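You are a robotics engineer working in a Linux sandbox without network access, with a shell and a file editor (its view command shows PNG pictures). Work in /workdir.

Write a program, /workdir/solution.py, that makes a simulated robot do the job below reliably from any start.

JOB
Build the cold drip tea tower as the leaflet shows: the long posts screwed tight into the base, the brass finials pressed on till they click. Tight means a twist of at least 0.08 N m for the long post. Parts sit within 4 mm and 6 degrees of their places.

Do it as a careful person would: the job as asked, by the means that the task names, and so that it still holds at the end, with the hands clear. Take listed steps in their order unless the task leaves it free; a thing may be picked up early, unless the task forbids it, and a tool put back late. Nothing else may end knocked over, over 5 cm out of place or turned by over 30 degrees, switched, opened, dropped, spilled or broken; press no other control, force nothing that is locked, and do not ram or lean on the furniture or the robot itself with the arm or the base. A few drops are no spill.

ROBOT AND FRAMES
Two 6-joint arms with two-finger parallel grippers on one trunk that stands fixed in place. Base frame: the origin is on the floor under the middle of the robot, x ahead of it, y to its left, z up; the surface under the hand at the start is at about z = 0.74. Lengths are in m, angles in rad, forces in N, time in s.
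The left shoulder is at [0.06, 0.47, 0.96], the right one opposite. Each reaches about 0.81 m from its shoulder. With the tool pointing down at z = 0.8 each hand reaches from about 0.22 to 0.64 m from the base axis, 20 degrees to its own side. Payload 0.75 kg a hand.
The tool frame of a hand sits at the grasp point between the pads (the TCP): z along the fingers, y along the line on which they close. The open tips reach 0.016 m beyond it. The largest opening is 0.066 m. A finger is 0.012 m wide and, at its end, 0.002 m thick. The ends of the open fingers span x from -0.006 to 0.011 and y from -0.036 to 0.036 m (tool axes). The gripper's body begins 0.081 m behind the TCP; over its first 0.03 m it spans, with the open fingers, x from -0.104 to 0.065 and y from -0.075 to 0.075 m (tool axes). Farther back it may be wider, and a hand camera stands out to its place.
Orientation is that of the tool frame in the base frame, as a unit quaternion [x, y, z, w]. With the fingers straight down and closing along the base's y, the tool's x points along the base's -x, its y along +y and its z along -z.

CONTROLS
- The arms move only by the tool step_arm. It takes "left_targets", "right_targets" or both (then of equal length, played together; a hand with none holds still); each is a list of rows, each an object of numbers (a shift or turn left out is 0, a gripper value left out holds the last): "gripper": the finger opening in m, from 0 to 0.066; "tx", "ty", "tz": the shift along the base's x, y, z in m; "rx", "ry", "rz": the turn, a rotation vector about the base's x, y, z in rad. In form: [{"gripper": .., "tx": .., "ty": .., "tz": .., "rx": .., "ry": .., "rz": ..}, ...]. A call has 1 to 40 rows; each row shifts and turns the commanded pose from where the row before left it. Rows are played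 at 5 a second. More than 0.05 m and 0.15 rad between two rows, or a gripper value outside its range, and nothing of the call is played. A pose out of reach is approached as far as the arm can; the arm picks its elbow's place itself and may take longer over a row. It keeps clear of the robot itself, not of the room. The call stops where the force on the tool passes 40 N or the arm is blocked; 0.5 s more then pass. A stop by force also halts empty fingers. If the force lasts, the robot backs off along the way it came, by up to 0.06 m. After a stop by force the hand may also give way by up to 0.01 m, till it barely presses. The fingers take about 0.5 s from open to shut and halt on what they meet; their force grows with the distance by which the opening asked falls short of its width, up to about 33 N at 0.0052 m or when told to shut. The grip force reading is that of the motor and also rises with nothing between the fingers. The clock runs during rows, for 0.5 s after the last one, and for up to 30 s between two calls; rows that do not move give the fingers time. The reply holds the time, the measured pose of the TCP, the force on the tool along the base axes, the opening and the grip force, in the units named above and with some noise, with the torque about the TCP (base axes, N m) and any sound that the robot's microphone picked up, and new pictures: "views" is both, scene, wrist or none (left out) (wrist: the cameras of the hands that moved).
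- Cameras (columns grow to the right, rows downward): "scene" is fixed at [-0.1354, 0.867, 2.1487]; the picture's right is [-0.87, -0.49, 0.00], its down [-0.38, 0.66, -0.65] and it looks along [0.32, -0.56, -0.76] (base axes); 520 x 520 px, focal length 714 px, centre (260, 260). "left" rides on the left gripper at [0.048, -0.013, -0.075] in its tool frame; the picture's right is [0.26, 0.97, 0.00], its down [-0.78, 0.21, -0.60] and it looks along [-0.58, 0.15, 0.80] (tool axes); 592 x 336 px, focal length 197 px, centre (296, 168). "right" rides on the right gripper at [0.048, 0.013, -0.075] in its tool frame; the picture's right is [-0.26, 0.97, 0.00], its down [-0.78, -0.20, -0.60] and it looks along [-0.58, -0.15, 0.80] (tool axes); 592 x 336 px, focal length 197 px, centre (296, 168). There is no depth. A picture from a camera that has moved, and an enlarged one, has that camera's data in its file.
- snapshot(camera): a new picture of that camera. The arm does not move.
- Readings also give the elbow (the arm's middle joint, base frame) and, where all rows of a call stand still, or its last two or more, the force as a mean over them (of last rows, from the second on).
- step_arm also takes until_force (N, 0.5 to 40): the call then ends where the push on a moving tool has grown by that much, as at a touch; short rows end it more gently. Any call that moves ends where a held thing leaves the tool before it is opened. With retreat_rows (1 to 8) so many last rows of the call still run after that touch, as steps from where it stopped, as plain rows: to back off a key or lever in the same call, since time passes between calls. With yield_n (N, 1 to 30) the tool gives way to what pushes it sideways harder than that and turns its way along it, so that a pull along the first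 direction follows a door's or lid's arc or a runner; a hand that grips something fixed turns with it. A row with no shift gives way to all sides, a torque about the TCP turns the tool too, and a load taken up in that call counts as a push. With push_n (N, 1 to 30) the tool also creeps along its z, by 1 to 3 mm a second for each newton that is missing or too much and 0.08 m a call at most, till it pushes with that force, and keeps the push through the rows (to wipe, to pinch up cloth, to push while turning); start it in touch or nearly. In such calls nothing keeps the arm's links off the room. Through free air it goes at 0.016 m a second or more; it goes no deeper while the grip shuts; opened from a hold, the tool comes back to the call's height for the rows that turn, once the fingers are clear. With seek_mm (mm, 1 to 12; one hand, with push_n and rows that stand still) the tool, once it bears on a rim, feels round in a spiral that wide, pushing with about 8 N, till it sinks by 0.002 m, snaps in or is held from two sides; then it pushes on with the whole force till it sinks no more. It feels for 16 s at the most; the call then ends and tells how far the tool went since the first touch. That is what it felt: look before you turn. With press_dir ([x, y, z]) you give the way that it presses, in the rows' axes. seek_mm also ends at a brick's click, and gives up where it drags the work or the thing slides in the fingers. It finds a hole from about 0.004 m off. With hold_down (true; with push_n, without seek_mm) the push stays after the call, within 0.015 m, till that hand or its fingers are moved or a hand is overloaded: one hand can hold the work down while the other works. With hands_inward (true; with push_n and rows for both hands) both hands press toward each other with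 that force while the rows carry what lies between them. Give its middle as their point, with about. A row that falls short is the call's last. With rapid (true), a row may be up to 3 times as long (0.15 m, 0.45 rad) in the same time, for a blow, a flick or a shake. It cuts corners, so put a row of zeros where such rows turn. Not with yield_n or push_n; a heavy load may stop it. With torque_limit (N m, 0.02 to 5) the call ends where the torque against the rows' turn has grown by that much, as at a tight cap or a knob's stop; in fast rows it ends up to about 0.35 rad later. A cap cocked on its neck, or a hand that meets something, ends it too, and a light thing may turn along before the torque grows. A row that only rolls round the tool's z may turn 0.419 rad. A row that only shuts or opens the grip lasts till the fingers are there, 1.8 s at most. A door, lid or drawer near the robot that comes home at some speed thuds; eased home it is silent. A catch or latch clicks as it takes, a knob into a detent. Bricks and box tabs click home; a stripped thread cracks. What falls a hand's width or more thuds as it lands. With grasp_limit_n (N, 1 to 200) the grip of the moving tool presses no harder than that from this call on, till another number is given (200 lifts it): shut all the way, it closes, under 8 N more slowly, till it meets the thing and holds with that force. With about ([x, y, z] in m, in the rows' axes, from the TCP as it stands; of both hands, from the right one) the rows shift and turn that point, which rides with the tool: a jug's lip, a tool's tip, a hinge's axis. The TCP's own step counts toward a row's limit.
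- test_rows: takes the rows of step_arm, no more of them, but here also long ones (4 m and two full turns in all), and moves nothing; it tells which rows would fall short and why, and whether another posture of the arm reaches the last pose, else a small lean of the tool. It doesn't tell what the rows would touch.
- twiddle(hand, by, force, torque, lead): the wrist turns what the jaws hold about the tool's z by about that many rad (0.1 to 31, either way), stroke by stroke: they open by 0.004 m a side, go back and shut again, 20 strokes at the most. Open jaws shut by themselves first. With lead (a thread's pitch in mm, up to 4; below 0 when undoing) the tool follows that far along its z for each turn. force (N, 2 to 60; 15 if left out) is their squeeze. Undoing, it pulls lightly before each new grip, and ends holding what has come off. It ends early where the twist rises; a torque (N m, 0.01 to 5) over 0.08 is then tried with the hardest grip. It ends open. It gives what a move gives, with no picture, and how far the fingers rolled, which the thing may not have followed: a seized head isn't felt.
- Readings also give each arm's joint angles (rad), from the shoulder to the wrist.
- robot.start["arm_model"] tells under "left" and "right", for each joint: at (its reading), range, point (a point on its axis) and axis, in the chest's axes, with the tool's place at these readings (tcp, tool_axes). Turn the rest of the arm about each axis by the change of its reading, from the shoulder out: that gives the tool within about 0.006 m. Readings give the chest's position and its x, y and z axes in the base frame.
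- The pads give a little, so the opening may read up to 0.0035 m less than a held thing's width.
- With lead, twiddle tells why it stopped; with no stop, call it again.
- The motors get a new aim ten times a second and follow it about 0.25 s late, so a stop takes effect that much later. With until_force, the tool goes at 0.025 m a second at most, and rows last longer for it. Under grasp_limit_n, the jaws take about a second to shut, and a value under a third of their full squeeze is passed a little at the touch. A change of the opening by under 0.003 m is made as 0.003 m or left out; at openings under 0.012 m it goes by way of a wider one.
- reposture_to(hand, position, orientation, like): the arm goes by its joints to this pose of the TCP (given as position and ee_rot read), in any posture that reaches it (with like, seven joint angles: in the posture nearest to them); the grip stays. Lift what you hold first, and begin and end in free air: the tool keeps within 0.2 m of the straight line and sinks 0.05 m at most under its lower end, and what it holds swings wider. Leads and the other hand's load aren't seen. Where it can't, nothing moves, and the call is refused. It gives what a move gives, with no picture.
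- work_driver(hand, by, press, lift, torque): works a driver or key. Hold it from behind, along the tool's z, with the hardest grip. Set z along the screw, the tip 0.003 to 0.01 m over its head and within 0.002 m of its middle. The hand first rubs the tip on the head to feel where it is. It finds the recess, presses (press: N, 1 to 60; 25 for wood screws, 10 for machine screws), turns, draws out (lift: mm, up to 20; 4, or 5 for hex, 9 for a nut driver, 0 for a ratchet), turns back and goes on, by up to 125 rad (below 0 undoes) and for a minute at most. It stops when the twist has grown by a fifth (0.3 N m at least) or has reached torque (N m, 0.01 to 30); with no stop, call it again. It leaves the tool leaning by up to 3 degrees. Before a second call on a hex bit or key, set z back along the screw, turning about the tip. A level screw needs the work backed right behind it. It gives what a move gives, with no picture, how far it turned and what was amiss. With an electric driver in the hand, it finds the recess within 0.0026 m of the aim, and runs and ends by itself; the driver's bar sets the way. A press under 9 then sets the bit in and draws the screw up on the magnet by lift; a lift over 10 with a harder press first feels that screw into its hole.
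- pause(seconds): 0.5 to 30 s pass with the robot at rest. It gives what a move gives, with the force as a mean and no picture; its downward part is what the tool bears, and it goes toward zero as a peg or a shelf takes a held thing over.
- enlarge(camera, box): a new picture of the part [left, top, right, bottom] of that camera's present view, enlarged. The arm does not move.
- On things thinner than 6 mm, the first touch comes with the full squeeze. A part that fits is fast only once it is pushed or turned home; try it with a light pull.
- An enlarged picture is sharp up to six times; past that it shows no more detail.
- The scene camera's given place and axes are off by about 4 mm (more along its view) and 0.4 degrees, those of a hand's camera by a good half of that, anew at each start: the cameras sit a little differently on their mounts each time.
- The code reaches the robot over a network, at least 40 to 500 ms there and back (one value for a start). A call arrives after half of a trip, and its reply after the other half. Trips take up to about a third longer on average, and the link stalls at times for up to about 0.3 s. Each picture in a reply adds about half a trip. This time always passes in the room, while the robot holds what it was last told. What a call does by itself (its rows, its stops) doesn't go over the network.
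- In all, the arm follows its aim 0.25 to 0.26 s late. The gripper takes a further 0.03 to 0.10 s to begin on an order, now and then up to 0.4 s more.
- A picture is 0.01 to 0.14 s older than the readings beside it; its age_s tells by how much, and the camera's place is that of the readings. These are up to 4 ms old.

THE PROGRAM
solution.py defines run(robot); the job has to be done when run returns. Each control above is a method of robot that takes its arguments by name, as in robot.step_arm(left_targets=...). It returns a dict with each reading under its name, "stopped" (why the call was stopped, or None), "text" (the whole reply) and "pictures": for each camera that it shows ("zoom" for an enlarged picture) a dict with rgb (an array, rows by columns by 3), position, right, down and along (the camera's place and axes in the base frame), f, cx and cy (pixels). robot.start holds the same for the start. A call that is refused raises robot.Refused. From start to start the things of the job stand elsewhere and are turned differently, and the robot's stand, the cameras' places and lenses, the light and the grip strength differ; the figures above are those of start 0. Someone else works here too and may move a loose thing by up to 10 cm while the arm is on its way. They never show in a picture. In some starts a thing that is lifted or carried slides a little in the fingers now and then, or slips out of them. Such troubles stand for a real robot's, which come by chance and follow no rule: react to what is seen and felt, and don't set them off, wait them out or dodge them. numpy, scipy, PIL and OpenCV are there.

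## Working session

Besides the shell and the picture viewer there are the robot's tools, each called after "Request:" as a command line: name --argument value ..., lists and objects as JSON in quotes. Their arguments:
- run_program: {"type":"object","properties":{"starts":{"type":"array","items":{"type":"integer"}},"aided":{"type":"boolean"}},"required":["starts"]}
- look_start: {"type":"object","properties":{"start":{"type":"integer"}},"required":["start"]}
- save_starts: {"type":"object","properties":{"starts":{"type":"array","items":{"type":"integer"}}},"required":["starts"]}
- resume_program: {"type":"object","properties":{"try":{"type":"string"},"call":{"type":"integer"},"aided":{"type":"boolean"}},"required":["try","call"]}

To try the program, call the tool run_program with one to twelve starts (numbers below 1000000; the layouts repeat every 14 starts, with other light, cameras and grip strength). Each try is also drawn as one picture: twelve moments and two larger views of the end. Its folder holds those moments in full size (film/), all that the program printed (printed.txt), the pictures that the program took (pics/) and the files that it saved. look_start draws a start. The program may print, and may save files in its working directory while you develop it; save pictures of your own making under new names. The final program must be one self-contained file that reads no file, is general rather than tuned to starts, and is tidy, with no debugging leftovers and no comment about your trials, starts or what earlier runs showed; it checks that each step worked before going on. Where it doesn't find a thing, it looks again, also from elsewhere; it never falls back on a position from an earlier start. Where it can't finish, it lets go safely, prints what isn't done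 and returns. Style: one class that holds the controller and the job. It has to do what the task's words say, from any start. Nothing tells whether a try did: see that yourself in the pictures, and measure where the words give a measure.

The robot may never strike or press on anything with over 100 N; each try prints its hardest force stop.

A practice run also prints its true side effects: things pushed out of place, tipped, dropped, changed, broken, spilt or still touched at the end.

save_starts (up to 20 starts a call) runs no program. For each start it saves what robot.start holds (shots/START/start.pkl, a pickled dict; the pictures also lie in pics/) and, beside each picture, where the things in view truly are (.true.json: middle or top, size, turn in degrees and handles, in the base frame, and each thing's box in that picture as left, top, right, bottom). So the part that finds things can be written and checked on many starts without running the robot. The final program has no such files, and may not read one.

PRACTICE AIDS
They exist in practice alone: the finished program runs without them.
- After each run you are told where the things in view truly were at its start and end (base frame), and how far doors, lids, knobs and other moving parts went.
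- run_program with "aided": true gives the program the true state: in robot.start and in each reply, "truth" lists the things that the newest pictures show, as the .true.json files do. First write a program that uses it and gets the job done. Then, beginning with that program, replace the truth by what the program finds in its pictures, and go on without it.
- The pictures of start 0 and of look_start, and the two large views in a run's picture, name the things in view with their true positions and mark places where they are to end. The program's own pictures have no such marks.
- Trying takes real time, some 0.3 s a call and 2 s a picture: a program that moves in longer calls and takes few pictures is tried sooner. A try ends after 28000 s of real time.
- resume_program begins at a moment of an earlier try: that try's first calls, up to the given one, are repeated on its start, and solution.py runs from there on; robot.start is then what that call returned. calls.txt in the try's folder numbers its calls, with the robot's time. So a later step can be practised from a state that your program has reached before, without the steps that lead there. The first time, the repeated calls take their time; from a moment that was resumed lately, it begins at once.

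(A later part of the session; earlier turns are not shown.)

```bash
cd /workdir && cat dev/p0_math.py dev/p1_shapes.py
```

```text
"""Builds the cold drip tea tower with two soft arms, guided by model-based vision.

The parts are bodies of revolution of known size. Their outlines are fitted to the
pictures, which gives the places of the parts and calibrates the cameras and the arms.
Lengths are in m, angles in rad and forces in N; the drawings of the parts are in mm.
"""
from contextlib import suppress
from types import SimpleNamespace as Record

import cv2
import numpy as np
from scipy.optimize import linear_sum_assignment
from scipy.spatial.distance import cdist
from scipy.spatial.transform import Rotation

MM = 1e-3
UP = np.array([0.0, 0.0, 1.0])
HANDS = ("left", "right")
JOINTS = [0, 1, 3, 4, 5, 6]
OPEN = 0.066
PLATFORM = (.20, .845)
FINGERTIP = np.array([.011, 0, .016])
LENS = np.array([.048, 0, -.075])
APPROACH = .05
LIFT = .045
STOPOVER = 3
SQUARE = .02
IN_HAND = (.0015, .0005, .0015, .012, .03, .012)
AZIMUTHS = np.arange(36) * np.pi / 18
TILTS = np.r_[0:1:.08, 1.05:2.5:.12]
SAG = np.array([0, .022, .010, 0, .004, 0])
PARKED = np.array([.2, -.75, 2.0, 0, 1.5, 0])
ASIDE = np.array([1.5, -.75, 2.0, 0, 1.5, 0])
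# Stations of the calibration tour: reach, height and turn of the arm off the base, and the hand's tilt, swing and roll.
TOUR = [(.53, 1.03, 0, .7, 0, 2.3), (.42, 1.03, .1, .15, 0, 0), (.53, 1.03, .25, .7, .2, -2.3), (.5, 1.0, -.1, .5, .6, .8),
        (.5, 1.0, -.1, .5, -.6, -.8), (.45, 1.0, 0, .45, 0, 0), (.5, 1.05, .55, .7, 0, 2.3), (.33, 1.05, .55, .15, 0, 0)]
REACHES = np.array([.6, .6, .45, .15, .22, .1])
# An arm's errors: joint zeros (6), place of the shoulder (3), camera mount (6), give of three joints under load.
ARM_DOUBT = np.diag([.02, .02, .02, .04, .04, .05, *[.008] * 3, *[.0025] * 3, *[.005] * 3, .002, .003, .006])
STIFFNESS = np.array([43, 265, 227, 10.4, 37, 10.4])


# ---------------------------------------------------------------- geometry

def unit(v):
    return v / np.maximum(np.linalg.norm(v, axis=-1, keepdims=True), 1e-12)


def norm(v):
    return np.linalg.norm(v, axis=-1)


def wrap(angle):
    return (angle + np.pi) % (2 * np.pi) - np.pi


def turn(vector):
    return Rotation.from_rotvec(vector).as_matrix()


def turn_of(matrix):
    return Rotation.from_matrix(matrix).as_rotvec()


def about(axis, angle):
    """Rotation matrices about the x (0), y (1) or z (2) axis."""
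    angle = np.asarray(angle, float)
    i, j = (axis + 1) % 3, (axis + 2) % 3
    m = np.zeros(angle.shape + (3, 3))
    m[..., axis, axis] = 1
    m[..., i, i] = m[..., j, j] = np.cos(angle)
    m[..., j, i] = np.sin(angle)
    m[..., i, j] = -np.sin(angle)
    return m


def heading(angle):
    return about(2, angle)[..., 0]


def pose(position, rotation=np.eye(3)):
    position = np.asarray(position, float)
    m = np.zeros(np.broadcast_shapes(position.shape[:-1], rotation.shape[:-2]) + (4, 4))
    m[..., :3, :3], m[..., :3, 3], m[..., 3, 3] = rotation, position, 1
    return m


def place(frame):
    return frame[..., :3, 3]


def apply(frame, points):
    return points @ np.swapaxes(frame[..., :3, :3], -1, -2) + frame[..., None, :3, 3]


def shifted(frame, shift):
    return pose(place(frame) + shift, frame[..., :3, :3])


def nudged(frame, twist):
    """The frame shifted and turned about its own origin, along the base's axes."""
    return pose(place(frame) + twist[:3], turn(twist[3:]) @ frame[:3, :3])


def twist_between(start, goal):
    return np.r_[place(goal) - place(start), turn_of(goal[:3, :3] @ start[:3, :3].T)]


def between(start, goal, fractions):
    twist = np.outer(fractions, twist_between(start, goal))
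    return pose(place(start) + twist[:, :3], turn(twist[:, 3:]) @ start[:3, :3])


def lean(frame):
    return np.arccos(np.clip(frame[2, 2], -1, 1))


def yaw(frame):
    return np.arctan2(frame[1, 0], frame[0, 0])


def tool_axes(azimuth, tilt, roll=0.0):
    """Fingers leaning from straight down by tilt toward azimuth, rolled about themselves."""
    return about(2, azimuth) @ about(1, np.pi - np.asarray(tilt)) @ about(2, roll)


def backed(frames, distance):
    return shifted(frames, -distance * frames[..., :3, 2])


def motion(things, frame, *sigmas):
    """A way in which things may be off: as one with the frame, by so much along and about its axes."""
    axes = frame[:3, :3]
    return [(thing, np.block([[axes, np.cross(axes.T, place(thing.frame) - place(frame)).T], [0 * axes, axes]]) * sigmas)
            for thing in things]


def remember(things):
    return [(thing, dict(vars(thing))) for thing in things]


def recall(memory):
    for thing, state in memory:
        vars(thing).update(state)


def wobble(thing, shift, angle):
    return motion([thing], thing.frame, *[shift] * 3, *[angle] * 3)


def slide(things, frame, shift, angle, rise=.0001, tilt=.001):
    """The motion of things that rest on the table."""
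    return motion(things, pose(place(frame)), shift, shift, rise, tilt, tilt, angle)


# ---------------------------------------------------------------- arm kinematics

def make_arm(name, model, chest):
    """Link sizes and limits from the robot's model, with both arms in one sign convention."""
    points, axes = np.array(model["point"]) + chest, np.array(model["axis"])
    tcp = np.array(model["tcp"]) + chest
    sign = np.ones(6)
    sign[[0, 3, 5]] = np.sign([axes[0, 2], axes[4] @ (points[5] - points[3]), axes[6] @ (tcp - points[5])])
    at = sign * np.array(model["at"])[JOINTS]
    return Record(
        name=name, sign=sign, shoulder=points[1], side=np.sign(points[1, 1]),
        upper=(points[3] - points[1]) @ about(2, at[0]) @ about(1, at[1]) * [1, 0, 1],
        fore=norm(points[5] - points[3]), hand=norm(tcp - points[5]),
        limits=np.sort(sign[:, None] * np.array(model["range"])[JOINTS]),
        errors=np.zeros(len(ARM_DOUBT)), doubt=ARM_DOUBT, bias=np.zeros(3),
        # A joint rests at its command plus its sag, short of that by the play in which friction holds it.
        sag=SAG.copy(), play=np.array([.006, .014, .009, .003, .003, .005]),
        joints=at, command=at, opening=OPEN, width=OPEN, held=None, hold=None, grasp=None, lens=None)


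def forward(arm, q):
    """Tool frame, joint axes and a point on each axis at the joint angles q."""
    q = np.moveaxis(np.asarray(q), -1, 0)
    waist = about(2, q[0])
    elbow = arm.shoulder + waist @ about(1, q[1]) @ arm.upper
    fore = waist @ about(1, q[1] + q[2]) @ about(2, q[3])
    wrist = elbow + arm.fore * fore[..., 2]
    tool = fore @ about(1, q[4]) @ about(2, q[5])
    shoulder = np.broadcast_to(arm.shoulder, elbow.shape)
    axes = np.stack([waist[..., 2], waist[..., 1], waist[..., 1], fore[..., 2], fore[..., 1], tool[..., 2]], -2)
    points = np.stack([shoulder, shoulder, elbow, wrist, wrist, wrist], -2)
    return pose(wrist + arm.hand * tool[..., 2], tool), axes, points


def jacobian(arm, q, point=None):
    frame, axes, points = forward(arm, q)
    point = place(frame) if point is None else point
    return np.vstack([np.cross(axes, point - points).T, axes.T])


def gravity_load(arm, q):
    """Rough torques that the arm's weight puts on the shoulder, the elbow and the wrist."""
    frame, axes, points = forward(arm, q)
    elbow, wrist = points[..., 2, :], points[..., 3, :]
    masses = [(8, .25 * arm.shoulder + .75 * elbow), (7, .4 * elbow + .6 * wrist), (7, .55 * wrist + .45 * place(frame))]
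    return np.stack([sum(-w * np.cross(axes[..., j, :], c - points[..., j, :])[..., 2] for w, c in masses[k:])
                     for k, j in enumerate((1, 2, 4))], -1)


def misreading(arm, q):
    """By how much the true joint angles exceed their readings."""
    error = np.broadcast_to(arm.errors[:6], np.shape(q)).copy()
    error[..., [1, 2, 4]] += arm.errors[15:] * gravity_load(arm, q)
    return error


def true_frame(arm, q):
    return shifted(forward(arm, q + misreading(arm, q))[0], arm.errors[6:9])


def solve(arm, frames):
    """The joint angles for these tool frames, with the elbow up and the wrist bent down."""
    to_wrist = place(frames) - arm.hand * frames[..., :3, 2] - arm.shoulder
    reach, upper = norm(to_wrist), norm(arm.upper)
    crook = np.arctan2(arm.upper[0], arm.upper[2])
    bend = np.arccos(np.clip((reach ** 2 - upper ** 2 - arm.fore ** 2) / (2 * upper * arm.fore), -1, 1))
    waist = np.arctan2(to_wrist[..., 1], to_wrist[..., 0])
    lift = np.arccos(to_wrist[..., 2] / reach) - np.arctan2(arm.fore * np.sin(bend), upper + arm.fore * np.cos(bend))
    m = np.swapaxes(about(2, waist) @ about(1, lift + bend), -1, -2) @ frames[..., :3, :3]
    return np.stack([waist, lift - crook, bend + crook, np.arctan2(m[..., 1, 2], m[..., 0, 2]),
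                     np.arccos(np.clip(m[..., 2, 2], -1, 1)), np.arctan2(m[..., 2, 1], -m[..., 2, 0])], -1)


def inverse(arm, frames):
    """The joint readings that truly put the tool at these frames."""
    q = solve(arm, shifted(frames, -arm.errors[6:9]))
    return q - misreading(arm, q)


def margin(arm, q):
    """How far the joints keep from their limits, from full stretch and from the straight wrist."""
    low, high = arm.limits[:, 0] + .15, arm.limits[:, 1] - .15
    low[2:5], high[1:4] = (.5, -2.0, .17), (high[1] + .1, 2.4, 2.0)
    return np.minimum(q - low, high - q).min(-1)


def joints_read(arm, reply):
    """The joint readings, sharpened by the finer readings of the tool and the elbow."""
    q = arm.sign * np.array(reply[arm.name + "_joint angles"])[JOINTS]
    frame, _, points = forward(arm, q)
    read = pose(reply[arm.name + "_position"], Rotation.from_quat(reply[arm.name + "_ee_rot"]).as_matrix())
    slopes = np.vstack([jacobian(arm, q), jacobian(arm, q, points[2])[:3] * [1, 1, 0, 0, 0, 0], np.eye(6)])
    gaps = np.r_[twist_between(frame, read), reply[arm.name + "_elbow"] - points[2], np.zeros(6)]
    weights = 1 / np.repeat([.00015, .0007, .00015, .0009], [3, 3, 3, 6])
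    return q + np.linalg.lstsq(slopes * weights[:, None], gaps * weights, rcond=None)[0]


def camera_frame(arm, q):
    return true_frame(arm, q) @ nudged(arm.lens, arm.errors[9:15])


def camera_slopes(arm, q):
    """How the hand camera's frame moves with each of the arm's errors."""
    true_q = q + misreading(arm, q)
    tool = forward(arm, true_q)[0]
    joints = jacobian(arm, true_q, place(tool @ arm.lens))
    return np.hstack([joints, np.eye(6, 3), np.kron(np.eye(2), tool[:3, :3]),
                      joints[:, [1, 2, 4]] * gravity_load(arm, q)])


# ---------------------------------------------------------------- drawings of the parts

BOARD = MM * np.array([185, 410, 10])
FIELD = BOARD[:2] + .07
TABLE = .74
RAISED = {"shelf": .012, "long post": .007}
GLASSWARE = ("flask", "glass", "globe")
# The share of its outline that has to show for an opaque part, and for glassware, to count as found.
FOUND = (.6, .45)
KIT = {"base": 1, "shelf": 2, "short post": 3, "long post": 3, "glass": 1, "globe": 1, "flask": 1, "lid": 1, "finial": 3}
OUTLINE, FACE, FOOT = range(3)
DARK, LIGHT = 1, -1
HOLES = 66 * MM * heading(np.arange(3) * 2 * np.pi / 3)


def rim(r, z, side=1, cap=1, mode=OUTLINE, shade=0, centre=(0, 0, 0)):
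    """Samples of a circular edge between a wall (side 1 outer, -1 inner) and a flat face (cap 1 up, -1 down).

    It counts where it is an OUTLINE, wherever the flat FACE shows, or as the FOOT of a wall.
    shade tells if the material is DARK or LIGHT against what lies beyond the edge.
    """
    n = int(np.clip(2 * r, 14, 100))
    out = heading(np.arange(n) * 2 * np.pi / n)
    return np.c_[centre + MM * (r * out + z * UP), out, np.tile([side, cap, mode, shade], (n, 1))]


def wall(r0, z0, r1, z1, shade=0):
    """Samples of the outline of a cylinder or cone: radius, height, slope and shade."""
    n = int(np.clip(np.hypot(r1 - r0, z1 - z0) / 2, 2, 50))
    t = (np.arange(n) + .5) / n
    return np.c_[MM * (r0 + t * (r1 - r0)), MM * (z0 + t * (z1 - z0)), np.tile([(r1 - r0) / (z1 - z0), shade], (n, 1))]


def filling(solids):
    """Balls (x, y, z, radius) that line the solids."""
    balls = []
    for outer, bottom, top, *_ in solids:
        size = min(outer, 12, max((top - bottom) / 2, 8))
        for z in np.linspace(min(bottom + size, (bottom + top) / 2), max(top - size, (bottom + top) / 2), int((top - bottom) / 18) + 1):
            for r in np.arange(outer - size, max(outer - 60, -1), -24):
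                n = int(r / 3.5) + 1
                balls += [(*(r * out[:2]), z, size) for out in heading(np.arange(n) * 2 * np.pi / n)]
    return MM * np.array(balls)


def drawing(rims, walls, opaque, clear=()):
    """The opaque and the clear solids are tubes: outer radius, bottom, top and inner radius."""
    solids = [(*solid, 0)[:4] for solid in (*opaque, *clear)]
    return Record(rims=np.vstack(rims + [np.zeros((0, 10))]), walls=np.vstack(walls + [np.zeros((0, 4))]),
                  solids=MM * np.array(solids), opaque=len(opaque), balls=filling(solids),
                  height=MM * max(s[2] for s in solids), radius=MM * max(s[0] for s in solids))


def post_drawing(foot, shoulder, top, rims=(), walls=(), solids=()):
    return drawing([rim(9.4, shoulder), rim(9.4, foot, cap=-1), rim(3.4, top), *rims],
                   [wall(9.4, foot + 2, 9.4, shoulder - 1), wall(4.9, shoulder + 2, 4.9, top - 4), *walls],
                   [(9.4, foot, shoulder), (4.9, shoulder, top - 3), (3.4, shoulder, top), *solids])


def dark_lip(outer, inner, z):
    return [rim(outer, z, mode=FACE, shade=DARK), rim(inner, z, side=-1, mode=FACE, shade=DARK)]


DRAWINGS = {
    "base": drawing([rim(82, 17.5, shade=DARK), rim(46, 22, mode=FACE, shade=LIGHT), rim(42, 22, side=-1, mode=FACE, shade=LIGHT)]
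                    + [rim(4.35, 18, side=-1, mode=FACE, shade=LIGHT, centre=c) for c in HOLES],
                    [], [(82, 0, 18), (46, 18, 22, 42)]),
    "shelf": drawing([rim(82, 10, shade=DARK), rim(82, 0, cap=-1, shade=DARK), rim(28.2, 10, side=-1, shade=DARK)]
                     + [rim(5.5, 10, side=-1, mode=FACE, centre=c) for c in HOLES], [], [(82, 0, 10, 28.2)]),
    "long post": post_drawing(9, 134, 158, walls=[wall(3.9, 1.5, 3.9, 8)], solids=[(3.9, 0, 9)]),
    "short post": post_drawing(0, 85, 105, [rim(9.4, 15, mode=FOOT)]),
    "flask": drawing(dark_lip(24, 21.2, 90), [], [],
                     [(40, 0, 30), (34, 30, 42), (28, 42, 54), (23, 54, 62), (21, 62, 78), (24, 78, 90)]),
    "globe": drawing(dark_lip(24, 21.2, 126) + [rim(34, 40, mode=FACE), rim(34, 36, cap=-1), rim(25.5, 26.5, cap=-1)],
                     [wall(2, 1, 4.5, 7)],
                     [(2.5, 0, 4), (5, 4, 27), (25.5, 27, 36), (33.5, 36, 44), (38, 44, 51), (43, 51, 58), (46, 58, 84),
                      (39, 84, 94), (29, 94, 104), (24, 104, 126, 21.2)]),
    "glass": drawing([rim(32.5, 34), rim(32.5, 30, cap=-1), rim(23.8, 44, shade=DARK), rim(24, 1.5, cap=-1, shade=DARK)]
                     + dark_lip(27, 24.5, 72), [wall(24, 3, 24, 43, shade=DARK)], [(24, 2, 44), (32.5, 30, 34, 27)], [(27, 0, 72)]),
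    "lid": drawing([rim(26, 13, shade=DARK), rim(26, 8, cap=-1), rim(20.4, 0, cap=-1), rim(7.8, 31, mode=FACE)],
                   [wall(8.4, 14, 9.9, 27)], [(20.4, 0, 8), (26, 8, 13), (8.3, 13, 22), (9.4, 22, 29), (7.8, 29, 31)]),
    "finial": drawing([rim(10.5, 0, cap=-1), rim(10.5, 22.5)],
                      [wall(10.5, 1, 10.5, 12), wall(10.7, 13.8, 12, 17.3), wall(12, 17.7, 10.6, 22), wall(10, 22.9, 6, 25)],
                      [(10.5, 0, 22.5), (11.4, 16, 19.5), (7.5, 22, 24.4), (3, 24, 26)]),
    "rack": drawing([], [], [(21, 0, 15)]),
    "stand": drawing([], [], [(75, 0, 12)]),
    "cup": drawing([rim(37, 37), rim(29, 37, side=-1, mode=FACE), rim(37, 0, cap=-1)], [wall(37, 2, 37, 35)], [(37, 0, 37, 29)]),
}


def new_part(kind, frame=None):
    return Record(kind=kind, drawing=DRAWINGS[kind], frame=frame, lost=frame is None, seated=False, seen=0, match=0.0,
                  safe_at=np.zeros(3))


def resting(size, spots, tilt=0.0, azimuth=0.0):
    """The frames of a part whose middle is over the spots as it rests there, tilted toward that azimuth."""
    axes = about(2, azimuth) @ about(1, tilt)
    radius, low, high = size.solids.T[:3]
    depth = np.max(radius * np.sin(tilt) - (np.array([low, high]) - size.height / 2) * np.cos(tilt))
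    return pose(spots + depth * UP - size.height / 2 * axes[..., 2], axes)


def handling(heights, width, spare, squeeze, rise, depth=6, offset=0, skew=0, lip=-np.inf):
    """The ways to hold a part: tool frames in its frame, by way and azimuth, and how much each way is disliked.

    It is gripped at one of the heights, where it is that wide, and comes in from rise above its seat.
    depth moves the grip toward the fingertips and offset off the axis; skew centres a tilted finger in a hole.
    Clear glass shows only to a camera that is above its lip.
    """
    ways = [(height, tilt, roll, side) for height in heights for tilt in TILTS
            for roll in (0, np.pi) for side in {offset, -offset}]
    height, tilt, roll, side = np.array(ways).T[:, :, None]
    axes = tool_axes(AZIMUTHS, tilt, roll)
    pad = np.stack([3.5 + skew * tilt * np.cos(roll), side, np.full_like(side, depth)], -1)
    tools = pose(MM * (height[..., None] * UP - (axes @ pad[..., None])[..., 0]), axes)
    blind = np.clip((lip + 20 - apply(tools, LENS[None])[..., 0, 2] / MM) / 5, 0, 6)
    return Record(tools=tools, width=MM * width, opening=min(MM * (width + spare), OPEN), squeeze=squeeze, rise=MM * rise,
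                  dislike=1.5 * (roll > 0) + .025 * np.abs(height - heights[0]) + 2 * np.maximum(tilt - .8, 0) + blind)


HANDLING = {
    "long post": handling((68, 85, 105), 18.8, 16, 200, 35),
    "short post": handling((55, 70), 18.8, 16, 200, 40),
    "shelf": handling((5,), 55, 12, 200, 50, depth=8, offset=53.5, skew=8),
    "flask": handling((76, 82, 88), 44, 16, 20, 170, depth=8, lip=90),
    "glass": handling((55, 62), 54, 12, 20, 60, depth=3),
    "globe": handling((117,), 48, 18, 25, 60, lip=126),
    "finial": handling((16,), 23, 14, 200, 35, depth=10),
    "lid": handling((25.5,), 19, 16, 15, 35, depth=10),
}

# The leaflet's steps: the part, the height of its seat over the board, how deep it enters and if it goes on a post.
LEAFLET = [("long post", 14, 4, True), ("flask", 18, 4, False), ("shelf", 143, 24, False), ("glass", 123, 30, False),
           ("short post", 153, 14, True), ("shelf", 238, 20, False), ("finial", 248, 10, True),
           ("globe", 212, 10, False), ("lid", 330, 8, False)]
THREAD = Record(length=5 * MM, angle=23.5)
```

```bash
cd /workdir && cat dev/p2_vision.py
```

```text
# ---------------------------------------------------------------- pictures

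def picture_frame(picture):
    axes = np.array([picture["right"], picture["down"], picture["along"]]).T
    return pose(picture["position"], Rotation.from_matrix(axes).as_matrix())


def make_view(picture, camera):
    """A picture with its camera; several enlargements may share one camera."""
    rgb = np.asarray(picture["rgb"], np.float32)
    return Record(rgb=cv2.GaussianBlur(rgb, (0, 0), .7), camera=camera, f=picture["f"],
                  centre=np.array([picture["cx"], picture["cy"]]), size=np.array(rgb.shape[1::-1]),
                  hidden=np.zeros(rgb.shape[:2], np.uint8), slopes={})


def project(view, points):
    local = (points - place(view.camera.frame)) @ view.camera.frame[:3, :3]
    return view.centre + view.f * local[..., :2] / np.maximum(local[..., 2:], 1e-3), local[..., 2]


def pixels(image, uv):
    uv = np.clip(uv - .5, -5, 5000).astype(np.float32)
    return cv2.remap(image, uv[..., 0], uv[..., 1], cv2.INTER_LINEAR, borderMode=cv2.BORDER_REPLICATE)


def hide(view, points):
    """Marks the convex hull of the points as covered by the robot."""
    uv, depth = project(view, points)
    if (depth > .004).sum() > 2:
        hull = cv2.convexHull(np.clip(uv[depth > .004], -9000, 9000).astype(np.int32))
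        cv2.fillConvexPoly(view.hidden, hull, 1)


def in_sight(view, points):
    uv, depth = project(view, points)
    index = np.clip(uv, 0, view.size - 1).astype(int)
    inside = (depth > .015) & (uv > 3).all(-1) & (uv < view.size - 3).all(-1)
    return inside & (view.hidden[index[..., 1], index[..., 0]] == 0)


def behind(eye, points, part):
    """Which of the points does this part hide from the eye?"""
    back = np.linalg.inv(part.frame)
    start = apply(back, points)
    ray = apply(back, np.atleast_2d(eye)) - start
    rise = np.where(np.abs(ray[:, 2]) < 1e-9, 1e-9, ray[:, 2])
    nearest = -(start[:, :2] * ray[:, :2]).sum(1) / np.maximum((ray[:, :2] ** 2).sum(1), 1e-12)
    hit = np.zeros(len(points), bool)
    for outer, low, high, inner in part.drawing.solids[:part.drawing.opaque] + np.array([-.4, .4, -.4, .4]) * MM:
        t0, t1 = np.clip(np.sort([(low - start[:, 2]) / rise, (high - start[:, 2]) / rise], 0), 0, 1)
        radii = [norm(start[:, :2] + t[:, None] * ray[:, :2]) for t in (np.clip(nearest, t0, t1), t0, t1)]
        hit |= (t1 > t0) & (radii[0] < outer) & (np.maximum(radii[1], radii[2]) > inner)
    return hit


def hiders(view, part, others):
    """Those of the others that may come between the camera and the part."""
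    others = [other for other in others if other is not part and other.frame is not None and other.drawing.opaque]
    reach = [np.hypot(p.drawing.radius, p.drawing.height / 2) for p in (part, *others)]
    return [other for other, size in zip(others, reach[1:])
            if blocked(place(view.camera.frame), middle(part), middle(other)[None], size + reach[0])]


def outline(view, part, others=()):
    """The part's visible edge samples: place, normal in the picture (away from the material) and shade."""
    eye = apply(np.linalg.inv(part.frame), place(view.camera.frame)[None])[0]
    rims = part.drawing.rims
    points, out, (side, cap, mode, shade) = rims[:, :3], rims[:, 3:6], rims[:, 6:].T
    wall_shows, cap_shows = ((eye - points) * out).sum(1) * side > 0, (eye - points)[:, 2] * cap > 0
    keep = np.choose(mode.astype(int), [wall_shows ^ cap_shows, unit(eye - points)[:, 2] * cap > .1, wall_shows & cap_shows])
    inward = np.where(cap_shows[:, None], -side[:, None] * out, -cap[:, None] * UP)
    inward[mode == FOOT] = cap[mode == FOOT, None] * UP
    rows = [np.c_[points, np.cross(UP, out), inward, shade][keep]]
    r, z, slope, shade = part.drawing.walls.T
    cosine = (r + slope * (eye[2] - z)) / max(norm(eye[:2]), 1e-6)
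    for sign in (1, -1):
        out = heading(np.arctan2(eye[1], eye[0]) + sign * np.arccos(np.clip(cosine, -1, 1)))
        samples = np.c_[r[:, None] * out + z[:, None] * UP, slope[:, None] * out + UP, -out, shade]
        rows.append(samples[np.abs(cosine) < .98])
    rows = np.vstack(rows)
    points = apply(part.frame, rows[:, :3])
    keep = in_sight(view, points)
    for other in (part, *others):
        if keep.any():
            keep[keep] = ~behind(place(view.camera.frame), points[keep], other)
    rows, points = rows[keep], points[keep]
    uv = project(view, points)[0]
    along, inward = (project(view, points + 1e-4 * rows[:, k:k + 3] @ part.frame[:3, :3].T)[0] - uv for k in (3, 6))
    normal = unit(along[:, ::-1] * [1, -1])
    normal *= np.where((normal * inward).sum(1, keepdims=True) > 0, -1, 1)
    return Record(points=points, normal=normal, shade=rows[:, 9])


def edge_support(view, edges, points, blur):
    """For many trial placements of the edge samples: how many of them the picture bears out, and how many it has in sight."""
    blur = round(max(blur, .5) * 2) / 2
    if blur not in view.slopes:
        smooth = cv2.GaussianBlur(view.rgb, (0, 0), blur)
        view.slopes = {blur: [(8 * cv2.Sobel(smooth, -1, *d)).astype(np.int16) for d in ((1, 0), (0, 1))]}
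    uv = project(view, points)[0]
    gx, gy = (pixels(slope, uv) * np.float32(np.hypot(blur, 1) / 64) for slope in view.slopes[blur])
    nx, ny = edges.normal.T[:, :, None].astype(np.float32)
    across, along = gx * nx + gy * ny, gx * ny - gy * nx
    strength = norm(across) * (across.sum(-1) * edges.shade >= 0)
    aligned = np.clip(1 - 1.5 * norm(along) / (strength + 1e-3), 0, 1)
    visible = in_sight(view, points)
    return (np.clip((strength - 1.5) / 10, 0, 1) * aligned * visible).sum(1), visible.sum(1)


def find_edges(view, uv, edges, reach):
    """Distance in pixels from each sample to the likeliest edge along its normal, and whether there is one."""
    steps = np.arange(-np.ceil(reach.max()) - 1, np.ceil(reach.max()) + 1.1, .5)
    line = uv[:, None] + steps[None, :, None] * edges.normal[:, None]
    sideways = edges.normal[:, None, ::-1] * [1, -1]
    colour = sum(pixels(view.rgb, line + k * sideways) for k in (-1, 0, 1)) / 3
    change, steps = colour[:, 2:] - colour[:, :-2], steps[2:-2]
    size = norm(change)
    before, at, after = size[:, :-2], size[:, 1:-1], size[:, 2:]
    peak = (at >= before) & (at > after) & (at > 4) & (change.sum(-1)[:, 1:-1] * edges.shade[:, None] >= 0)
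    merit = peak * (np.abs(steps) <= reach[:, None]) * np.minimum(at, 40) * np.exp(-(steps / reach[:, None]) ** 2)
    best = np.arange(len(uv)), merit.argmax(1)
    bend = np.minimum(before[best] - 2 * at[best] + after[best], -1e-6)
    glare = .17 * np.sign(change.sum(-1)[:, 1:-1][best])
    return steps[best[1]] + .25 * np.clip((before[best] - after[best]) / bend, -2, 2) + glare, merit[best] > 0


def fit(views, parts, motions, others=(), slack=.003, gone=()):
    """Moves parts and cameras, in the given ways, so that the parts' outlines meet the pictures' edges.

    slack is how far off the outlines may be at first, and gone how far the first motions have gone already.
    Each part is told how many of its samples were in sight and which share of them was matched.
    Returns how far each motion went, in sigmas, and the covariance of that.
    """
    ends = np.cumsum([way[0][1].shape[1] for way in motions])
    free, amounts = {}, np.zeros(ends[-1])
    for way, end in zip(motions, ends):
        for thing, twists in way:
            entry = free.setdefault(id(thing), Record(thing=thing, prior=thing.frame, twists=np.zeros((6, ends[-1]))))
            entry.twists[:, end - twists.shape[1]:end] = twists
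    for scale in (1, .6, .35, .2, .1, 0, 0):
        samples = [np.zeros((0, 3 + len(amounts)))]
        for part in parts:
            part.seen = matched = 0
            for view in views:
                edges = outline(view, part, hiders(view, part, others or parts))
                if len(edges.points) < 3:
                    continue
                uv, depth = project(view, edges.points)
                noise = np.hypot(.3, .1 * MM * view.f / depth)
                reach = np.clip(scale * slack * view.f / depth, 1 + 3 * noise, 30)
                gap, found = find_edges(view, uv, edges, reach)
                part.seen += len(gap)
                matched += (found & (np.abs(gap) < 2.5 * noise)).sum()
                local = np.c_[edges.normal, -(edges.normal * (uv - view.centre)).sum(1) / view.f]
                push = (local * view.f / depth[:, None]) @ view.camera.frame[:3, :3].T
                slope = np.zeros((len(gap), len(amounts)))
                for thing, sign in ((part, 1), (view.camera, -1)):
                    if id(thing) in free:
                        slope += sign * np.c_[push, np.cross(edges.points - place(thing.frame), push)] @ free[id(thing)].twists
                samples.append(np.c_[gap, noise, reach, slope][found])
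            part.match = matched / max(part.seen, 1)
        samples = np.vstack(samples)
        (gap, noise, reach), slope = samples[:, :3].T, samples[:, 3:]
        step = np.zeros(len(amounts))
        for width in (1, .5, .3, .2):
            miss = (gap - slope @ step) / np.maximum(width * reach, noise)
            weighted = slope.T / (noise * (1 + miss ** 2)) ** 2
            knowledge = weighted @ slope + np.eye(len(amounts))
            step = np.linalg.solve(knowledge, weighted @ gap - amounts - np.pad(gone, (0, len(amounts) - len(gone))))
        amounts += step
        for entry in free.values():
            entry.thing.frame = nudged(entry.prior, entry.twists @ amounts)
    return amounts, np.linalg.inv(knowledge)


def support_at(views, part, frames, step, others=()):
    """The share of the part's outline that the views bear out at each of these nearby frames, which lie step apart."""
    moves = frames @ np.linalg.inv(part.frame)
    tally = np.zeros((2, len(moves)))
    for view in views:
        edges = outline(view, part, hiders(view, part, others))
        if len(edges.points):
            if len(moves) > 50:
                edges = Record(**{name: values[::len(edges.points) // 70 + 1] for name, values in vars(edges).items()})
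            blur = min(.4 * step * view.f / np.median(project(view, edges.points)[1]), 5)
            tally += np.hstack([edge_support(view, edges, apply(moves[k:k + 1000], edges.points), blur)
                                for k in range(0, len(moves), 1000)])
    return tally[0] / (tally[1] + 8)


def best_views(views, part, count):
    """The views that show the part largest."""
    points = np.array([place(part.frame), middle(part), top(part)])
    merits = [in_sight(view, points).mean() * view.f / max(project(view, points)[1][1], .05) for view in views]
    return [views[k] for k in np.argsort(merits)[::-1][:count] if merits[k] > 0]


def scan(views, part, frames, step, others):
    """The support at like frames spread over the table, taken patch by patch since the outline changes."""
    patches = np.unique(np.floor(place(frames)[:, :2] / .09), axis=0, return_inverse=True)[1].ravel()
    support = np.zeros(len(frames))
    for patch in range(patches.max() + 1):
        inside = frames[patches == patch]
        part.frame = inside.mean(0)
        support[patches == patch] = support_at(best_views(views, part, 3), part, inside, step, others)
    return support


def lattice(step, *halves):
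    ticks = [np.arange(-round(half / step), round(half / step) + 1) * step for half in halves]
    return np.stack(np.meshgrid(*ticks, indexing="ij"), -1).reshape(-1, len(halves))


def swivel(views, parts, half, step):
    """Turns the views' camera to where the outlines of the parts find the most support."""
    camera = views[0].camera
    turns = turn(lattice(step, half, half, half))
    total = np.zeros(len(turns))
    for view in views:
        for part in parts:
            edges = outline(view, part, [p for p in parts if p is not part])
            if len(edges.points):
                trials = (edges.points - place(camera.frame)) @ turns + place(camera.frame)
                total += edge_support(view, edges, trials, .5 * step * view.f)[0]
    camera.frame = pose(place(camera.frame), turns[total.argmax()] @ camera.frame[:3, :3])


# ---------------------------------------------------------------- the robot's bulk

# Sections of a finger: z, its span along x, and that along y from the pad's face.
FINGER = np.array([(16, -1, 11, 0, 3), (0, -7, 14, 0, 9), (-20, -14, 17, 1, 16), (-45, -25, 28, 3, 24), (-62, -27, 28, 4, 25)])


def finger_corners(opening, sign):
    """Corners of the convex hull of one finger, with some room round it, in the tool frame."""
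    return MM * np.array([(x, sign * (opening / 2 / MM + y), z + 2) for z, x0, x1, y0, y1 in FINGER
                          for x in (x0 - 2, x1 + 1) for y in (y0 - 1, y1 + 1)])


def finger_edges():
    """Small balls along the edges of a finger."""
    balls = []
    for z, size in ((15, 1), (9, 1), (3, 2), (-5, 3), (-14, 4), (-25, 6), (-38, 9), (-55, 11)):
        x0, x1, y0, y1 = (np.interp(-z, -FINGER[:, 0], column) for column in FINGER.T[1:])
        across = (y0 + size, y1 - size) if size < 9 else ((y0 + y1) / 2,)
        balls += [(x, y, z, size) for x in (x0 + size, x1 - size) for y in across]
    return np.array(balls)


FINGER_EDGES = finger_edges()
FINGER_CORE = np.array([(5, 1.5, 14.5, 1.5), (3, 5, -3, 5), (2, 8, -17, 7), (0, 12, -35, 10), (0, 15, -55, 12), (-3, 15, -70, 18)])
EDGE_BALLS = 2 * len(FINGER_EDGES)
FINGER_BALLS = EDGE_BALLS + 2 * len(FINGER_CORE)


def hand_balls(opening, side):
    """Balls (x, y, z, radius) in the tool frame that fill the hand; the fingers' edges and cores come first."""
    fingers = [(balls + [0, opening / 2 / MM, 0, 0]) * [1, sign, 1, 1] for balls in (FINGER_EDGES, FINGER_CORE) for sign in (1, -1)]
    balls = [(x, y, -95, 18) for x in (-12, 8) for y in (-62, -38, -13, 13, 38, 62)]
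    balls += [(55, -13 * side, -85, 16), (32, -13 * side, -87, 10), (-45, 0, -110, 16)]
    balls += [(x, y, z, 20) for x, z in ((-75, -112), (-92, -100)) for y in (-8, 8)]
    balls += [(0, 0, -120, 32), (0, 0, -150, 36), (0, 0, -180, 38), (0, 0, -210, 38)]
    return MM * np.vstack(fingers + [balls])


def arm_balls(arm, q, opening):
    """Centres of the balls that fill the hand and the arm at the readings q, and their radii."""
    frame, _, points = forward(arm, q + misreading(arm, q))
    hand = hand_balls(opening, arm.side)
    t = np.linspace(0, .87, 7)[:, None]
    links = [(1 - t) * points[..., k, None, :] + t * points[..., k + 1, None, :] for k in (2, 1)]
    radii = np.r_[hand[:, 3], .055, .045, .035, .035, .04, .04, .04, .06, .045, .04, .04, .04, .04, .055]
    return np.concatenate([apply(frame, hand[:, :3])] + links, -2) + arm.errors[6:9], radii


def gap_to(part, centres, radii):
    """Distance from each ball to the part's solids; for far balls it is only a lower bound."""
    size = part.drawing
    gaps = norm(centres - middle(part)) - np.hypot(size.radius, size.height / 2) - radii
    near = gaps < .04
    local = (centres[near] - place(part.frame)) @ part.frame[:3, :3]
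    r, z = norm(local[:, :2]), local[:, 2]
    outer, low, high, inner = size.solids.T[:, :, None]
    dr, dz = np.maximum(r - outer, np.where(inner > 0, inner - r, -1)), np.maximum(low - z, z - high)
    apart = np.hypot(np.maximum(dr, 0), np.maximum(dz, 0)) + np.minimum(np.maximum(dr, dz), 0)
    gaps[near] = apart.min(0) - np.broadcast_to(radii, near.shape)[near]
    return gaps


def middle(part):
    return place(part.frame) + part.frame[:3, 2] * part.drawing.height / 2


def top(part):
    return place(part.frame) + part.frame[:3, 2] * part.drawing.height


def landmark(part):
    """The point round which the part's drawn edges lie."""
    return place(part.frame) + part.frame[:3, 2] * part.drawing.rims[:, 2].mean()


def trust(part):
    """How well the last fit bore the part out."""
    return part.match * part.seen / (part.seen + 20)


def askew(part, twist):
    """How much the twist turns the part in ways that matter."""
    return norm(twist[3:5]) + 2 * abs(twist[5]) * (part.kind == "shelf")


def overlap(part, other):
    balls = part.drawing.balls
    return gap_to(other, apply(part.frame, balls[:, :3]), balls[:, 3]).min() < -.008


def blocked(eyes, points, centres, radii):
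    """Does any ball lie across the line of sight from each eye to its point?"""
    ray, to_ball = (points - eyes)[..., None, :], centres - eyes[..., None, :]
    t = np.clip((to_ball * ray).sum(-1) / (ray * ray).sum(-1), 0, 1)
    return (norm(to_ball - t[..., None] * ray) < radii).any(-1)
```

```bash
cd /workdir && cat dev/p3_ctl.py dev/p4_plan.py
```

```text
class Setback(Exception):
    """A step did not work out."""


class TowerBuilder:
    """Controls both arms and builds the tower."""

    def __init__(self, robot):
        self.robot = robot
        self.now = robot.start
        chest = np.array(self.now["chest position"])
        self.arms = [make_arm(name, self.now["arm_model"][name], chest) for name in HANDS]
        self.left, self.right = self.arms
        self.clicks = 0
        self.take_in(self.now)
        for arm in self.arms:
            arm.command = arm.joints
            arm.lens = np.linalg.inv(forward(arm, arm.joints)[0]) @ picture_frame(self.now["pictures"][arm.name])
        self.optics = {name: make_view(picture, None) for name, picture in self.now["pictures"].items()}
        self.scene = Record(name="scene", frame=picture_frame(self.now["pictures"]["scene"]))
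        self.parts = [new_part(kind) for kind, count in KIT.items() for _ in range(count)]
        self.base, self.fixtures = self.parts[0], []
        self.base.seated, self.home = True, None
        self.board, self.leaflet = np.array([.47, 0, TABLE + BOARD[2]]), .225
        self.steps = [Record(kind=kind, height=height * MM, entry=entry * MM, offset=offset, part=None, turned=0, done=False)
                      for kind, height, entry, on_post in LEAFLET for offset in (HOLES if on_post else [np.zeros(3)])]
        self.chance = np.random.default_rng(0)

    # ------------------------------------------------------------ talking to the robot

    def call(self, control, **arguments):
        try:
            reply = getattr(self.robot, control)(**arguments)
        except self.robot.Refused as refusal:
            raise Setback(f"{control} was refused: {refusal}") from refusal
        self.clicks += any(sound in str(reply.get("heard")) for sound in ("snap", "click"))
        if "left_position" in reply:
            self.take_in(reply)
        return reply

    def take_in(self, reply):
        self.now = reply
        for arm in self.arms:
            arm.joints = joints_read(arm, reply)
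            arm.width = reply[arm.name + "_width"]
            arm.force = np.array(reply[arm.name + "_contact_force"])
            arm.frame = true_frame(arm, arm.joints)
            if arm.held:
                arm.held.frame = arm.frame @ arm.hold

    def other(self, arm):
        return self.right if arm is self.left else self.left

    # ------------------------------------------------------------ moving

    def send(self, arm, commands, opening=None, **options):
        """Plays joint commands, one a row; the opening is set in the first row."""
        frames = forward(arm, np.vstack([arm.command, commands]))[0]
        rows = []
        for start, goal in zip(frames, frames[1:]):
            twist = twist_between(start, goal)
            pieces = int(max(norm(twist[:3]) / .048, norm(twist[3:]) / .145)) + 1
            rows += [dict(zip(("tx", "ty", "tz", "rx", "ry", "rz"), (twist / pieces).tolist())) for _ in range(pieces)]
        if opening is not None:
            rows[0]["gripper"] = arm.opening = float(opening)
        arm.command = np.array(commands[-1])
        for k in range(0, len(rows), 40):
            reply = self.call("step_arm", **{arm.name + "_targets": rows[k:k + 40]}, **options)
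            if reply["stopped"]:
                for each in self.arms:
                    each.command = each.joints
                raise Setback(f"the {arm.name} arm was {reply['stopped']}")

    def follow(self, arm, path, wait=0, learn=True, **options):
        """Drives the joints along a path of readings, leading each by as much as its friction holds it back."""
        start = at = arm.joints
        command, way, commands = arm.command, np.zeros(6), []
        for q in path:
            moves = np.abs(q - at) > .001
            way, at = np.where(moves, np.sign(q - at), way), np.where(moves, q, at)
            command = np.where(way != 0, q - arm.sag + way * arm.play, command)
            commands.append(command)
        self.send(arm, [arm.command] * wait + commands + [command], **options)
        if learn:
            self.learn_sag(arm, way * (np.abs(arm.joints - start) > .003), .6)

    def learn_sag(self, arm, way, trust):
        """Updates the sag from where the joints have come to rest after sliding this way."""
        lag = arm.joints - arm.command
        arm.sag = np.where(way != 0, arm.sag + trust * (lag + way * arm.play - arm.sag), arm.sag)
        arm.sag = np.clip(arm.sag, lag - arm.play - .002, lag + arm.play + .002)

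    def line(self, arm, start, goal, step=.02):
        """Joint readings, one a row, along the straight way between two frames."""
        twist = twist_between(start, goal)
        rows = int(max(norm(twist[:3]) / step, norm(twist[3:]) / (5 * step))) + 1
        return inverse(arm, between(start, goal, np.arange(1, rows + 1) / rows))

    def glide(self, arm, goal, step=.01, **options):
        self.follow(arm, self.line(arm, arm.frame, goal, step), **options)

    def nudge(self, arm, point, shift, step=.004, learn=True, **options):
        """Shifts a point that rides with the tool. The command does not turn, so the arm moves at its finest."""
        start, aim = arm.joints, forward(arm, arm.command)[0]
        lag = start - arm.command
        low, high = np.minimum(arm.sag - arm.play, lag) - lag, np.maximum(arm.sag + arm.play, lag) - lag
        to_joints = np.linalg.inv(jacobian(arm, arm.command))[:, :3]
        to_point = jacobian(arm, start + misreading(arm, start), point - arm.errors[6:9])[:3]
        rows, move, moves = int(norm(shift) / step) + 1, np.zeros(3), []
        for k in range(1, rows + 1):
            for _ in range(80):
                slide = np.clip(0, to_joints @ move + low, to_joints @ move + high)
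                move = move + .5 * (shift * k / rows - to_point @ slide)
            moves.append(move)
        self.send(arm, solve(arm, shifted(aim, np.array(moves + [move]))), **options)
        if learn:
            went = arm.joints - start
            self.learn_sag(arm, np.sign(went) * (np.abs(went) > .002) * (went * slide > 0), .7)

    def settle(self, arm, goal, within, tries=2):
        """Nudges the tool till it is that near the goal."""
        for _ in range(tries):
            if norm(goal - place(arm.frame)) > within:
                self.nudge(arm, place(arm.frame), goal - place(arm.frame))

    def swing(self, arm, way, pace):
        """Moves the joints straight from waypoint to waypoint, starting and ending softly."""
        path = [arm.joints[None]]
        for q in way:
            start = path[-1][-1]
            rows = int(np.abs((q - start) * [1.5, 1.5, 1.5, 1, 1, .8]).max() / pace * 1.3) + 2
            t = np.arange(1, rows + 1)[:, None] / rows
            path.append(start + (t - .1 * np.sin(2 * np.pi * t)) * (q - start))
        self.follow(arm, np.vstack(path[1:]), learn=False)

    def resync(self, arm, goal):
        """Ends a move at these joints by an absolute command, since relative rows drift."""
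        arm.sag = SAG.copy()
        q = goal - arm.sag
        frame = forward(arm, q)[0]
        self.call("reposture_to", hand=arm.name, position=place(frame).tolist(),
                  orientation=Rotation.from_matrix(frame[:3, :3]).as_quat().tolist(),
                  like=np.insert(arm.sign * q, 2, 0).tolist())
        arm.command = q

    def grip(self, arm, opening, **options):
        self.send(arm, [arm.command], opening=opening, **options)

    # ------------------------------------------------------------ looking

    def camera_of(self, arm):
        return Record(name=arm.name, frame=camera_frame(arm, arm.joints), arm=arm, joints=arm.joints)

    def shoot(self, camera, centre=None, half=None):
        """A new picture, enlarged round the ball of that centre and half size if one is given."""
        whole = self.optics[camera.name]
        whole.camera = camera
        if centre is None:
            picture = self.call("snapshot", camera=camera.name)["pictures"][camera.name]
        else:
            uv, depth = project(whole, centre)
            extent = whole.size * np.clip(half * whole.f / max(depth, .01) / whole.size[1], 1 / 12, .5)
            uv = np.clip(uv, extent, whole.size - extent)
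            picture = self.call("enlarge", camera=camera.name, box=np.r_[uv - extent, uv + extent].tolist())["pictures"]["zoom"]
        view = make_view(picture, camera)
        self.mask_robot(view, centre)
        return view

    def mask_robot(self, view, subject=None):
        """Marks where the arms cover the picture; what lies behind the subject covers nothing of it."""
        eye = place(view.camera.frame)
        corners = np.vstack([lattice(1, 1, 1, 1)[:13], lattice(1, 1, 1, 1)[14:]])
        for arm in self.arms:
            centres, radii = arm_balls(arm, arm.joints, arm.width)
            if arm.name == view.camera.name:
                for sign in (1, -1):
                    hide(view, apply(arm.frame, finger_corners(arm.width, sign)))
                continue
            for centre, radius in zip(centres, radii):
                if subject is None or norm(centre - eye) - radius < norm(subject - eye) + .02:
                    hide(view, centre + (radius + .002) * unit(corners))

    def carried(self, part):
        return any(part is arm.held for arm in self.arms)
    # ------------------------------------------------------------ keeping clear

    def room_gaps(self, centres, radii, spare=()):
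        """Distance from each ball to the table, leaflet, next workplace, platform and all things but those spared."""
        x, y, z = np.moveaxis(centres - self.board, -1, 0)
        off_board = (np.abs(x) > BOARD[0] + radii) | (np.abs(y) > BOARD[1] + radii)
        gaps = np.min([z + BOARD[2] * off_board, self.leaflet + .25 * np.clip(z, 0, .5) - x,
                       np.max([.57 - np.abs(y), z - .17, .28 - centres[..., 0]], 0)], 0) - radii
        gaps = np.minimum(gaps, np.maximum(centres[..., 0] - PLATFORM[0], centres[..., 2] - PLATFORM[1]) - radii)
        for part in self.parts + self.fixtures:
            if part.frame is not None and not self.carried(part) and not any(part is other for other in spare):
                gaps = np.minimum(gaps, gap_to(part, centres, radii))
        return gaps

    def bulk(self, arm, q):
        """Balls that fill the arm and what it carries."""
        centres, radii = arm_balls(arm, q, arm.width)
        if arm.held:
            balls = arm.held.drawing.balls
            centres = np.concatenate([centres, apply(true_frame(arm, q) @ arm.hold, balls[:, :3])], -2)
            radii = np.r_[radii, balls[:, 3]]
        return centres, radii

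    def arm_gaps(self, arm, centres, radii, joints=None):
        """Distance from each set of balls to the other arm, as it stands or at those joints."""
        other = self.other(arm)
        there, sizes = (balls[EDGE_BALLS:] for balls in self.bulk(other, other.joints if joints is None else joints))
        gaps = [(cdist(one[EDGE_BALLS:], there) - sizes - radii[EDGE_BALLS:, None]).min() for one in centres]
        return np.array(gaps) - .015

    def clearance(self, arm, q):
        centres, radii = self.bulk(arm, q)
        return np.minimum(self.room_gaps(centres, radii).min(-1), self.arm_gaps(arm, centres, radii))

    def passable(self, arm, starts, goals, ends):
        """Which straight joint moves keep clear? Near the ends (joints, clearance) less room is asked."""
        starts, goals = np.broadcast_arrays(starts, goals)
        counts = (np.abs((goals - starts) * REACHES).sum(-1) / .025).astype(int) + 2
        q = np.concatenate([np.linspace(a, b, n) for a, b, n in zip(starts, goals, counts)])
        frames = true_frame(arm, q)
        wanted = np.min([gap - .002 + .25 * norm((q - end) * REACHES) for end, gap in ends] + [np.full(len(q), .022)], 0)
        fine = np.concatenate([self.clearance(arm, q[k:k + 500]) for k in range(0, len(q), 500)]) > wanted
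        if arm.held and arm.held.kind in GLASSWARE:
            fine &= (frames @ arm.hold)[:, 2, 2] > np.cos(lean(arm.held.frame) + .25)
        return np.logical_and.reduceat(fine, np.cumsum(counts) - counts)

    def route(self, arm, goal):
        """Waypoints of a free way to these joints, or None."""
        start = arm.joints
        ends = [(q, self.clearance(arm, q[None])[0]) for q in (start, goal)]
        if self.passable(arm, start[None], goal[None], ends)[0]:
            return [goal]
        first, last = true_frame(arm, start), true_frame(arm, goal)
        for scatter in (.03, .06, .1, .14):
            vias = between(first, last, np.clip(self.chance.uniform(-.3, 1.3, 120), 0, 1))
            rise = self.chance.uniform(0, 4 * scatter, (120, 1)) * UP
            vias = backed(vias, self.chance.uniform(0, 2 * scatter, (120, 1)))
            vias = inverse(arm, shifted(vias, self.chance.normal(0, scatter, (120, 3)) * [1, 1, 0] + rise))
            if not arm.held:
                vias[::3] = start + self.chance.uniform(0, 1, (40, 1)) * (goal - start)
                vias[::3, 1:] += self.chance.uniform(.1, 1, (40, 1)) * (PARKED - vias[::3])[:, 1:]
            vias = vias[margin(arm, vias) > 0]
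            vias = vias[self.clearance(arm, vias) > .025][:45]
            if not len(vias):
                continue
            out, back = vias[self.passable(arm, start, vias, ends)], vias[self.passable(arm, vias, goal, ends)]
            pairs = np.array([(a, b) for a in out for b in back]).reshape(-1, 2, 6)
            length = sum(norm((a - b) * REACHES) for a, b in ((start, pairs[:, 0]), (pairs[:, 0], pairs[:, 1]), (pairs[:, 1], goal)))
            pairs = pairs[np.argsort(length + .1 * (pairs[:, 0] != pairs[:, 1]).any(-1))[:80]]
            for k in range(0, len(pairs), 16):
                for a, b in pairs[k:k + 16][self.passable(arm, pairs[k:k + 16, 0], pairs[k:k + 16, 1], ends)]:
                    return [a, goal] if (a == b).all() else [a, b, goal]
        return None

    def travel(self, arm, goal, may_displace=True):
        """Moves the arm through free air to these joints; the other arm makes way if it has to."""
        other = self.other(arm)
        may_displace = may_displace and not other.held
        crowded = may_displace and self.arm_gaps(arm, *self.bulk(arm, goal[None]))[0] < .02
        way = None if crowded else self.route(arm, goal)
        if way is None and may_displace:
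            self.park(other)
            way = self.route(arm, goal)
        if way is None:
            raise Setback(f"the {arm.name} arm finds no free way")
        self.move(arm, way)

    def move(self, arm, way):
        self.swing(arm, way, .09 if arm.held else .14)
        self.resync(arm, way[-1])

    def park(self, arm, posture=PARKED):
        goal = posture * [arm.side, 1, 1, 1, 1, 1]
        if np.abs(arm.joints - goal).max() > .1:
            self.travel(arm, goal, may_displace=False)

    def viewpoints(self, arm, points, distance, elevation, azimuth, reserved, room):
        """Joints from which the hand's camera sees the points, near that distance, elevation and (either) azimuth.

        They keep clear of the other arm at its present and its reserved joints.
        """
        count, target, other = 2500, np.mean(points, 0), self.other(arm)
        home = np.arctan2(*(arm.shoulder - target)[1::-1])
        turned, raised = home + self.chance.uniform(-1.7, 1.7, count), self.chance.uniform(.05, 1.55, count)
        far = distance * np.exp(self.chance.uniform(-.15, .7, count))
        axes = tool_axes(turned + np.pi, np.pi / 2 - raised, self.chance.normal(0, 1, count))
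        axes = axes @ turn(self.chance.normal([.08 * arm.side, .3, 0], .1, (count, 3)))
        eyes = target + far[:, None] * (np.cos(raised)[:, None] * heading(turned) + np.sin(raised)[:, None] * UP)
        q = np.vstack([arm.joints, inverse(arm, pose(eyes - axes @ place(arm.lens), axes))])
        cameras = true_frame(arm, q) @ arm.lens
        eyes, sight = place(cameras), apply(np.linalg.inv(cameras), target[None])[:, 0]
        away = unit(eyes - target)
        cost = 2 * np.abs(np.log(norm(sight) / distance)) + 1.5 * np.abs(np.arcsin(away[:, 2]) - elevation)
        cost += .6 * norm((q - arm.joints) * REACHES) - .6 * (np.arange(len(q)) == 0)
        if azimuth is not None:
            cost += 1.5 * np.abs(np.sin(np.arctan2(away[:, 1], away[:, 0]) - azimuth))
        aimed = (np.abs(sight[:, 0]) < .6 * sight[:, 2]) & (np.abs(sight[:, 1] + .3 * sight[:, 2]) < .3 * sight[:, 2])
        keep = np.nonzero((margin(arm, q) > 0) & aimed)[0]
        keep = keep[np.argsort(cost[keep])[:500]]
        keep = keep[self.clearance(arm, q[keep]) > room]
        for joints in reserved:
            keep = keep[self.arm_gaps(arm, *self.bulk(arm, q[keep]), joints) > .02]
        centres, radii = arm_balls(other, reserved[0] if len(reserved) else other.joints, other.width)
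        for point in points:
            hidden = blocked(eyes[keep], point, centres, radii + .003)
            for part in self.parts:
                if part.frame is not None and not self.carried(part) and gap_to(part, point[None], 0.0)[0] > .001:
                    hidden |= behind(eyes[keep], np.tile(point, (len(keep), 1)), part)
            cost[keep] += 6 * hidden / len(points)
        return q[keep[np.argsort(cost[keep])[:4]]]

    def look_from(self, arm, points, distance, elevation, azimuth=None, reserved=(), room=.025):
        """Brings the hand's camera to a viewpoint. Tells whether it got to one."""
        for q in self.viewpoints(arm, np.atleast_2d(points), distance, elevation, azimuth, reserved, room):
            if (q == arm.joints).all():
                return True
            way = self.route(arm, q)
            if way is not None:
                self.move(arm, way)
                return True
        return False
```

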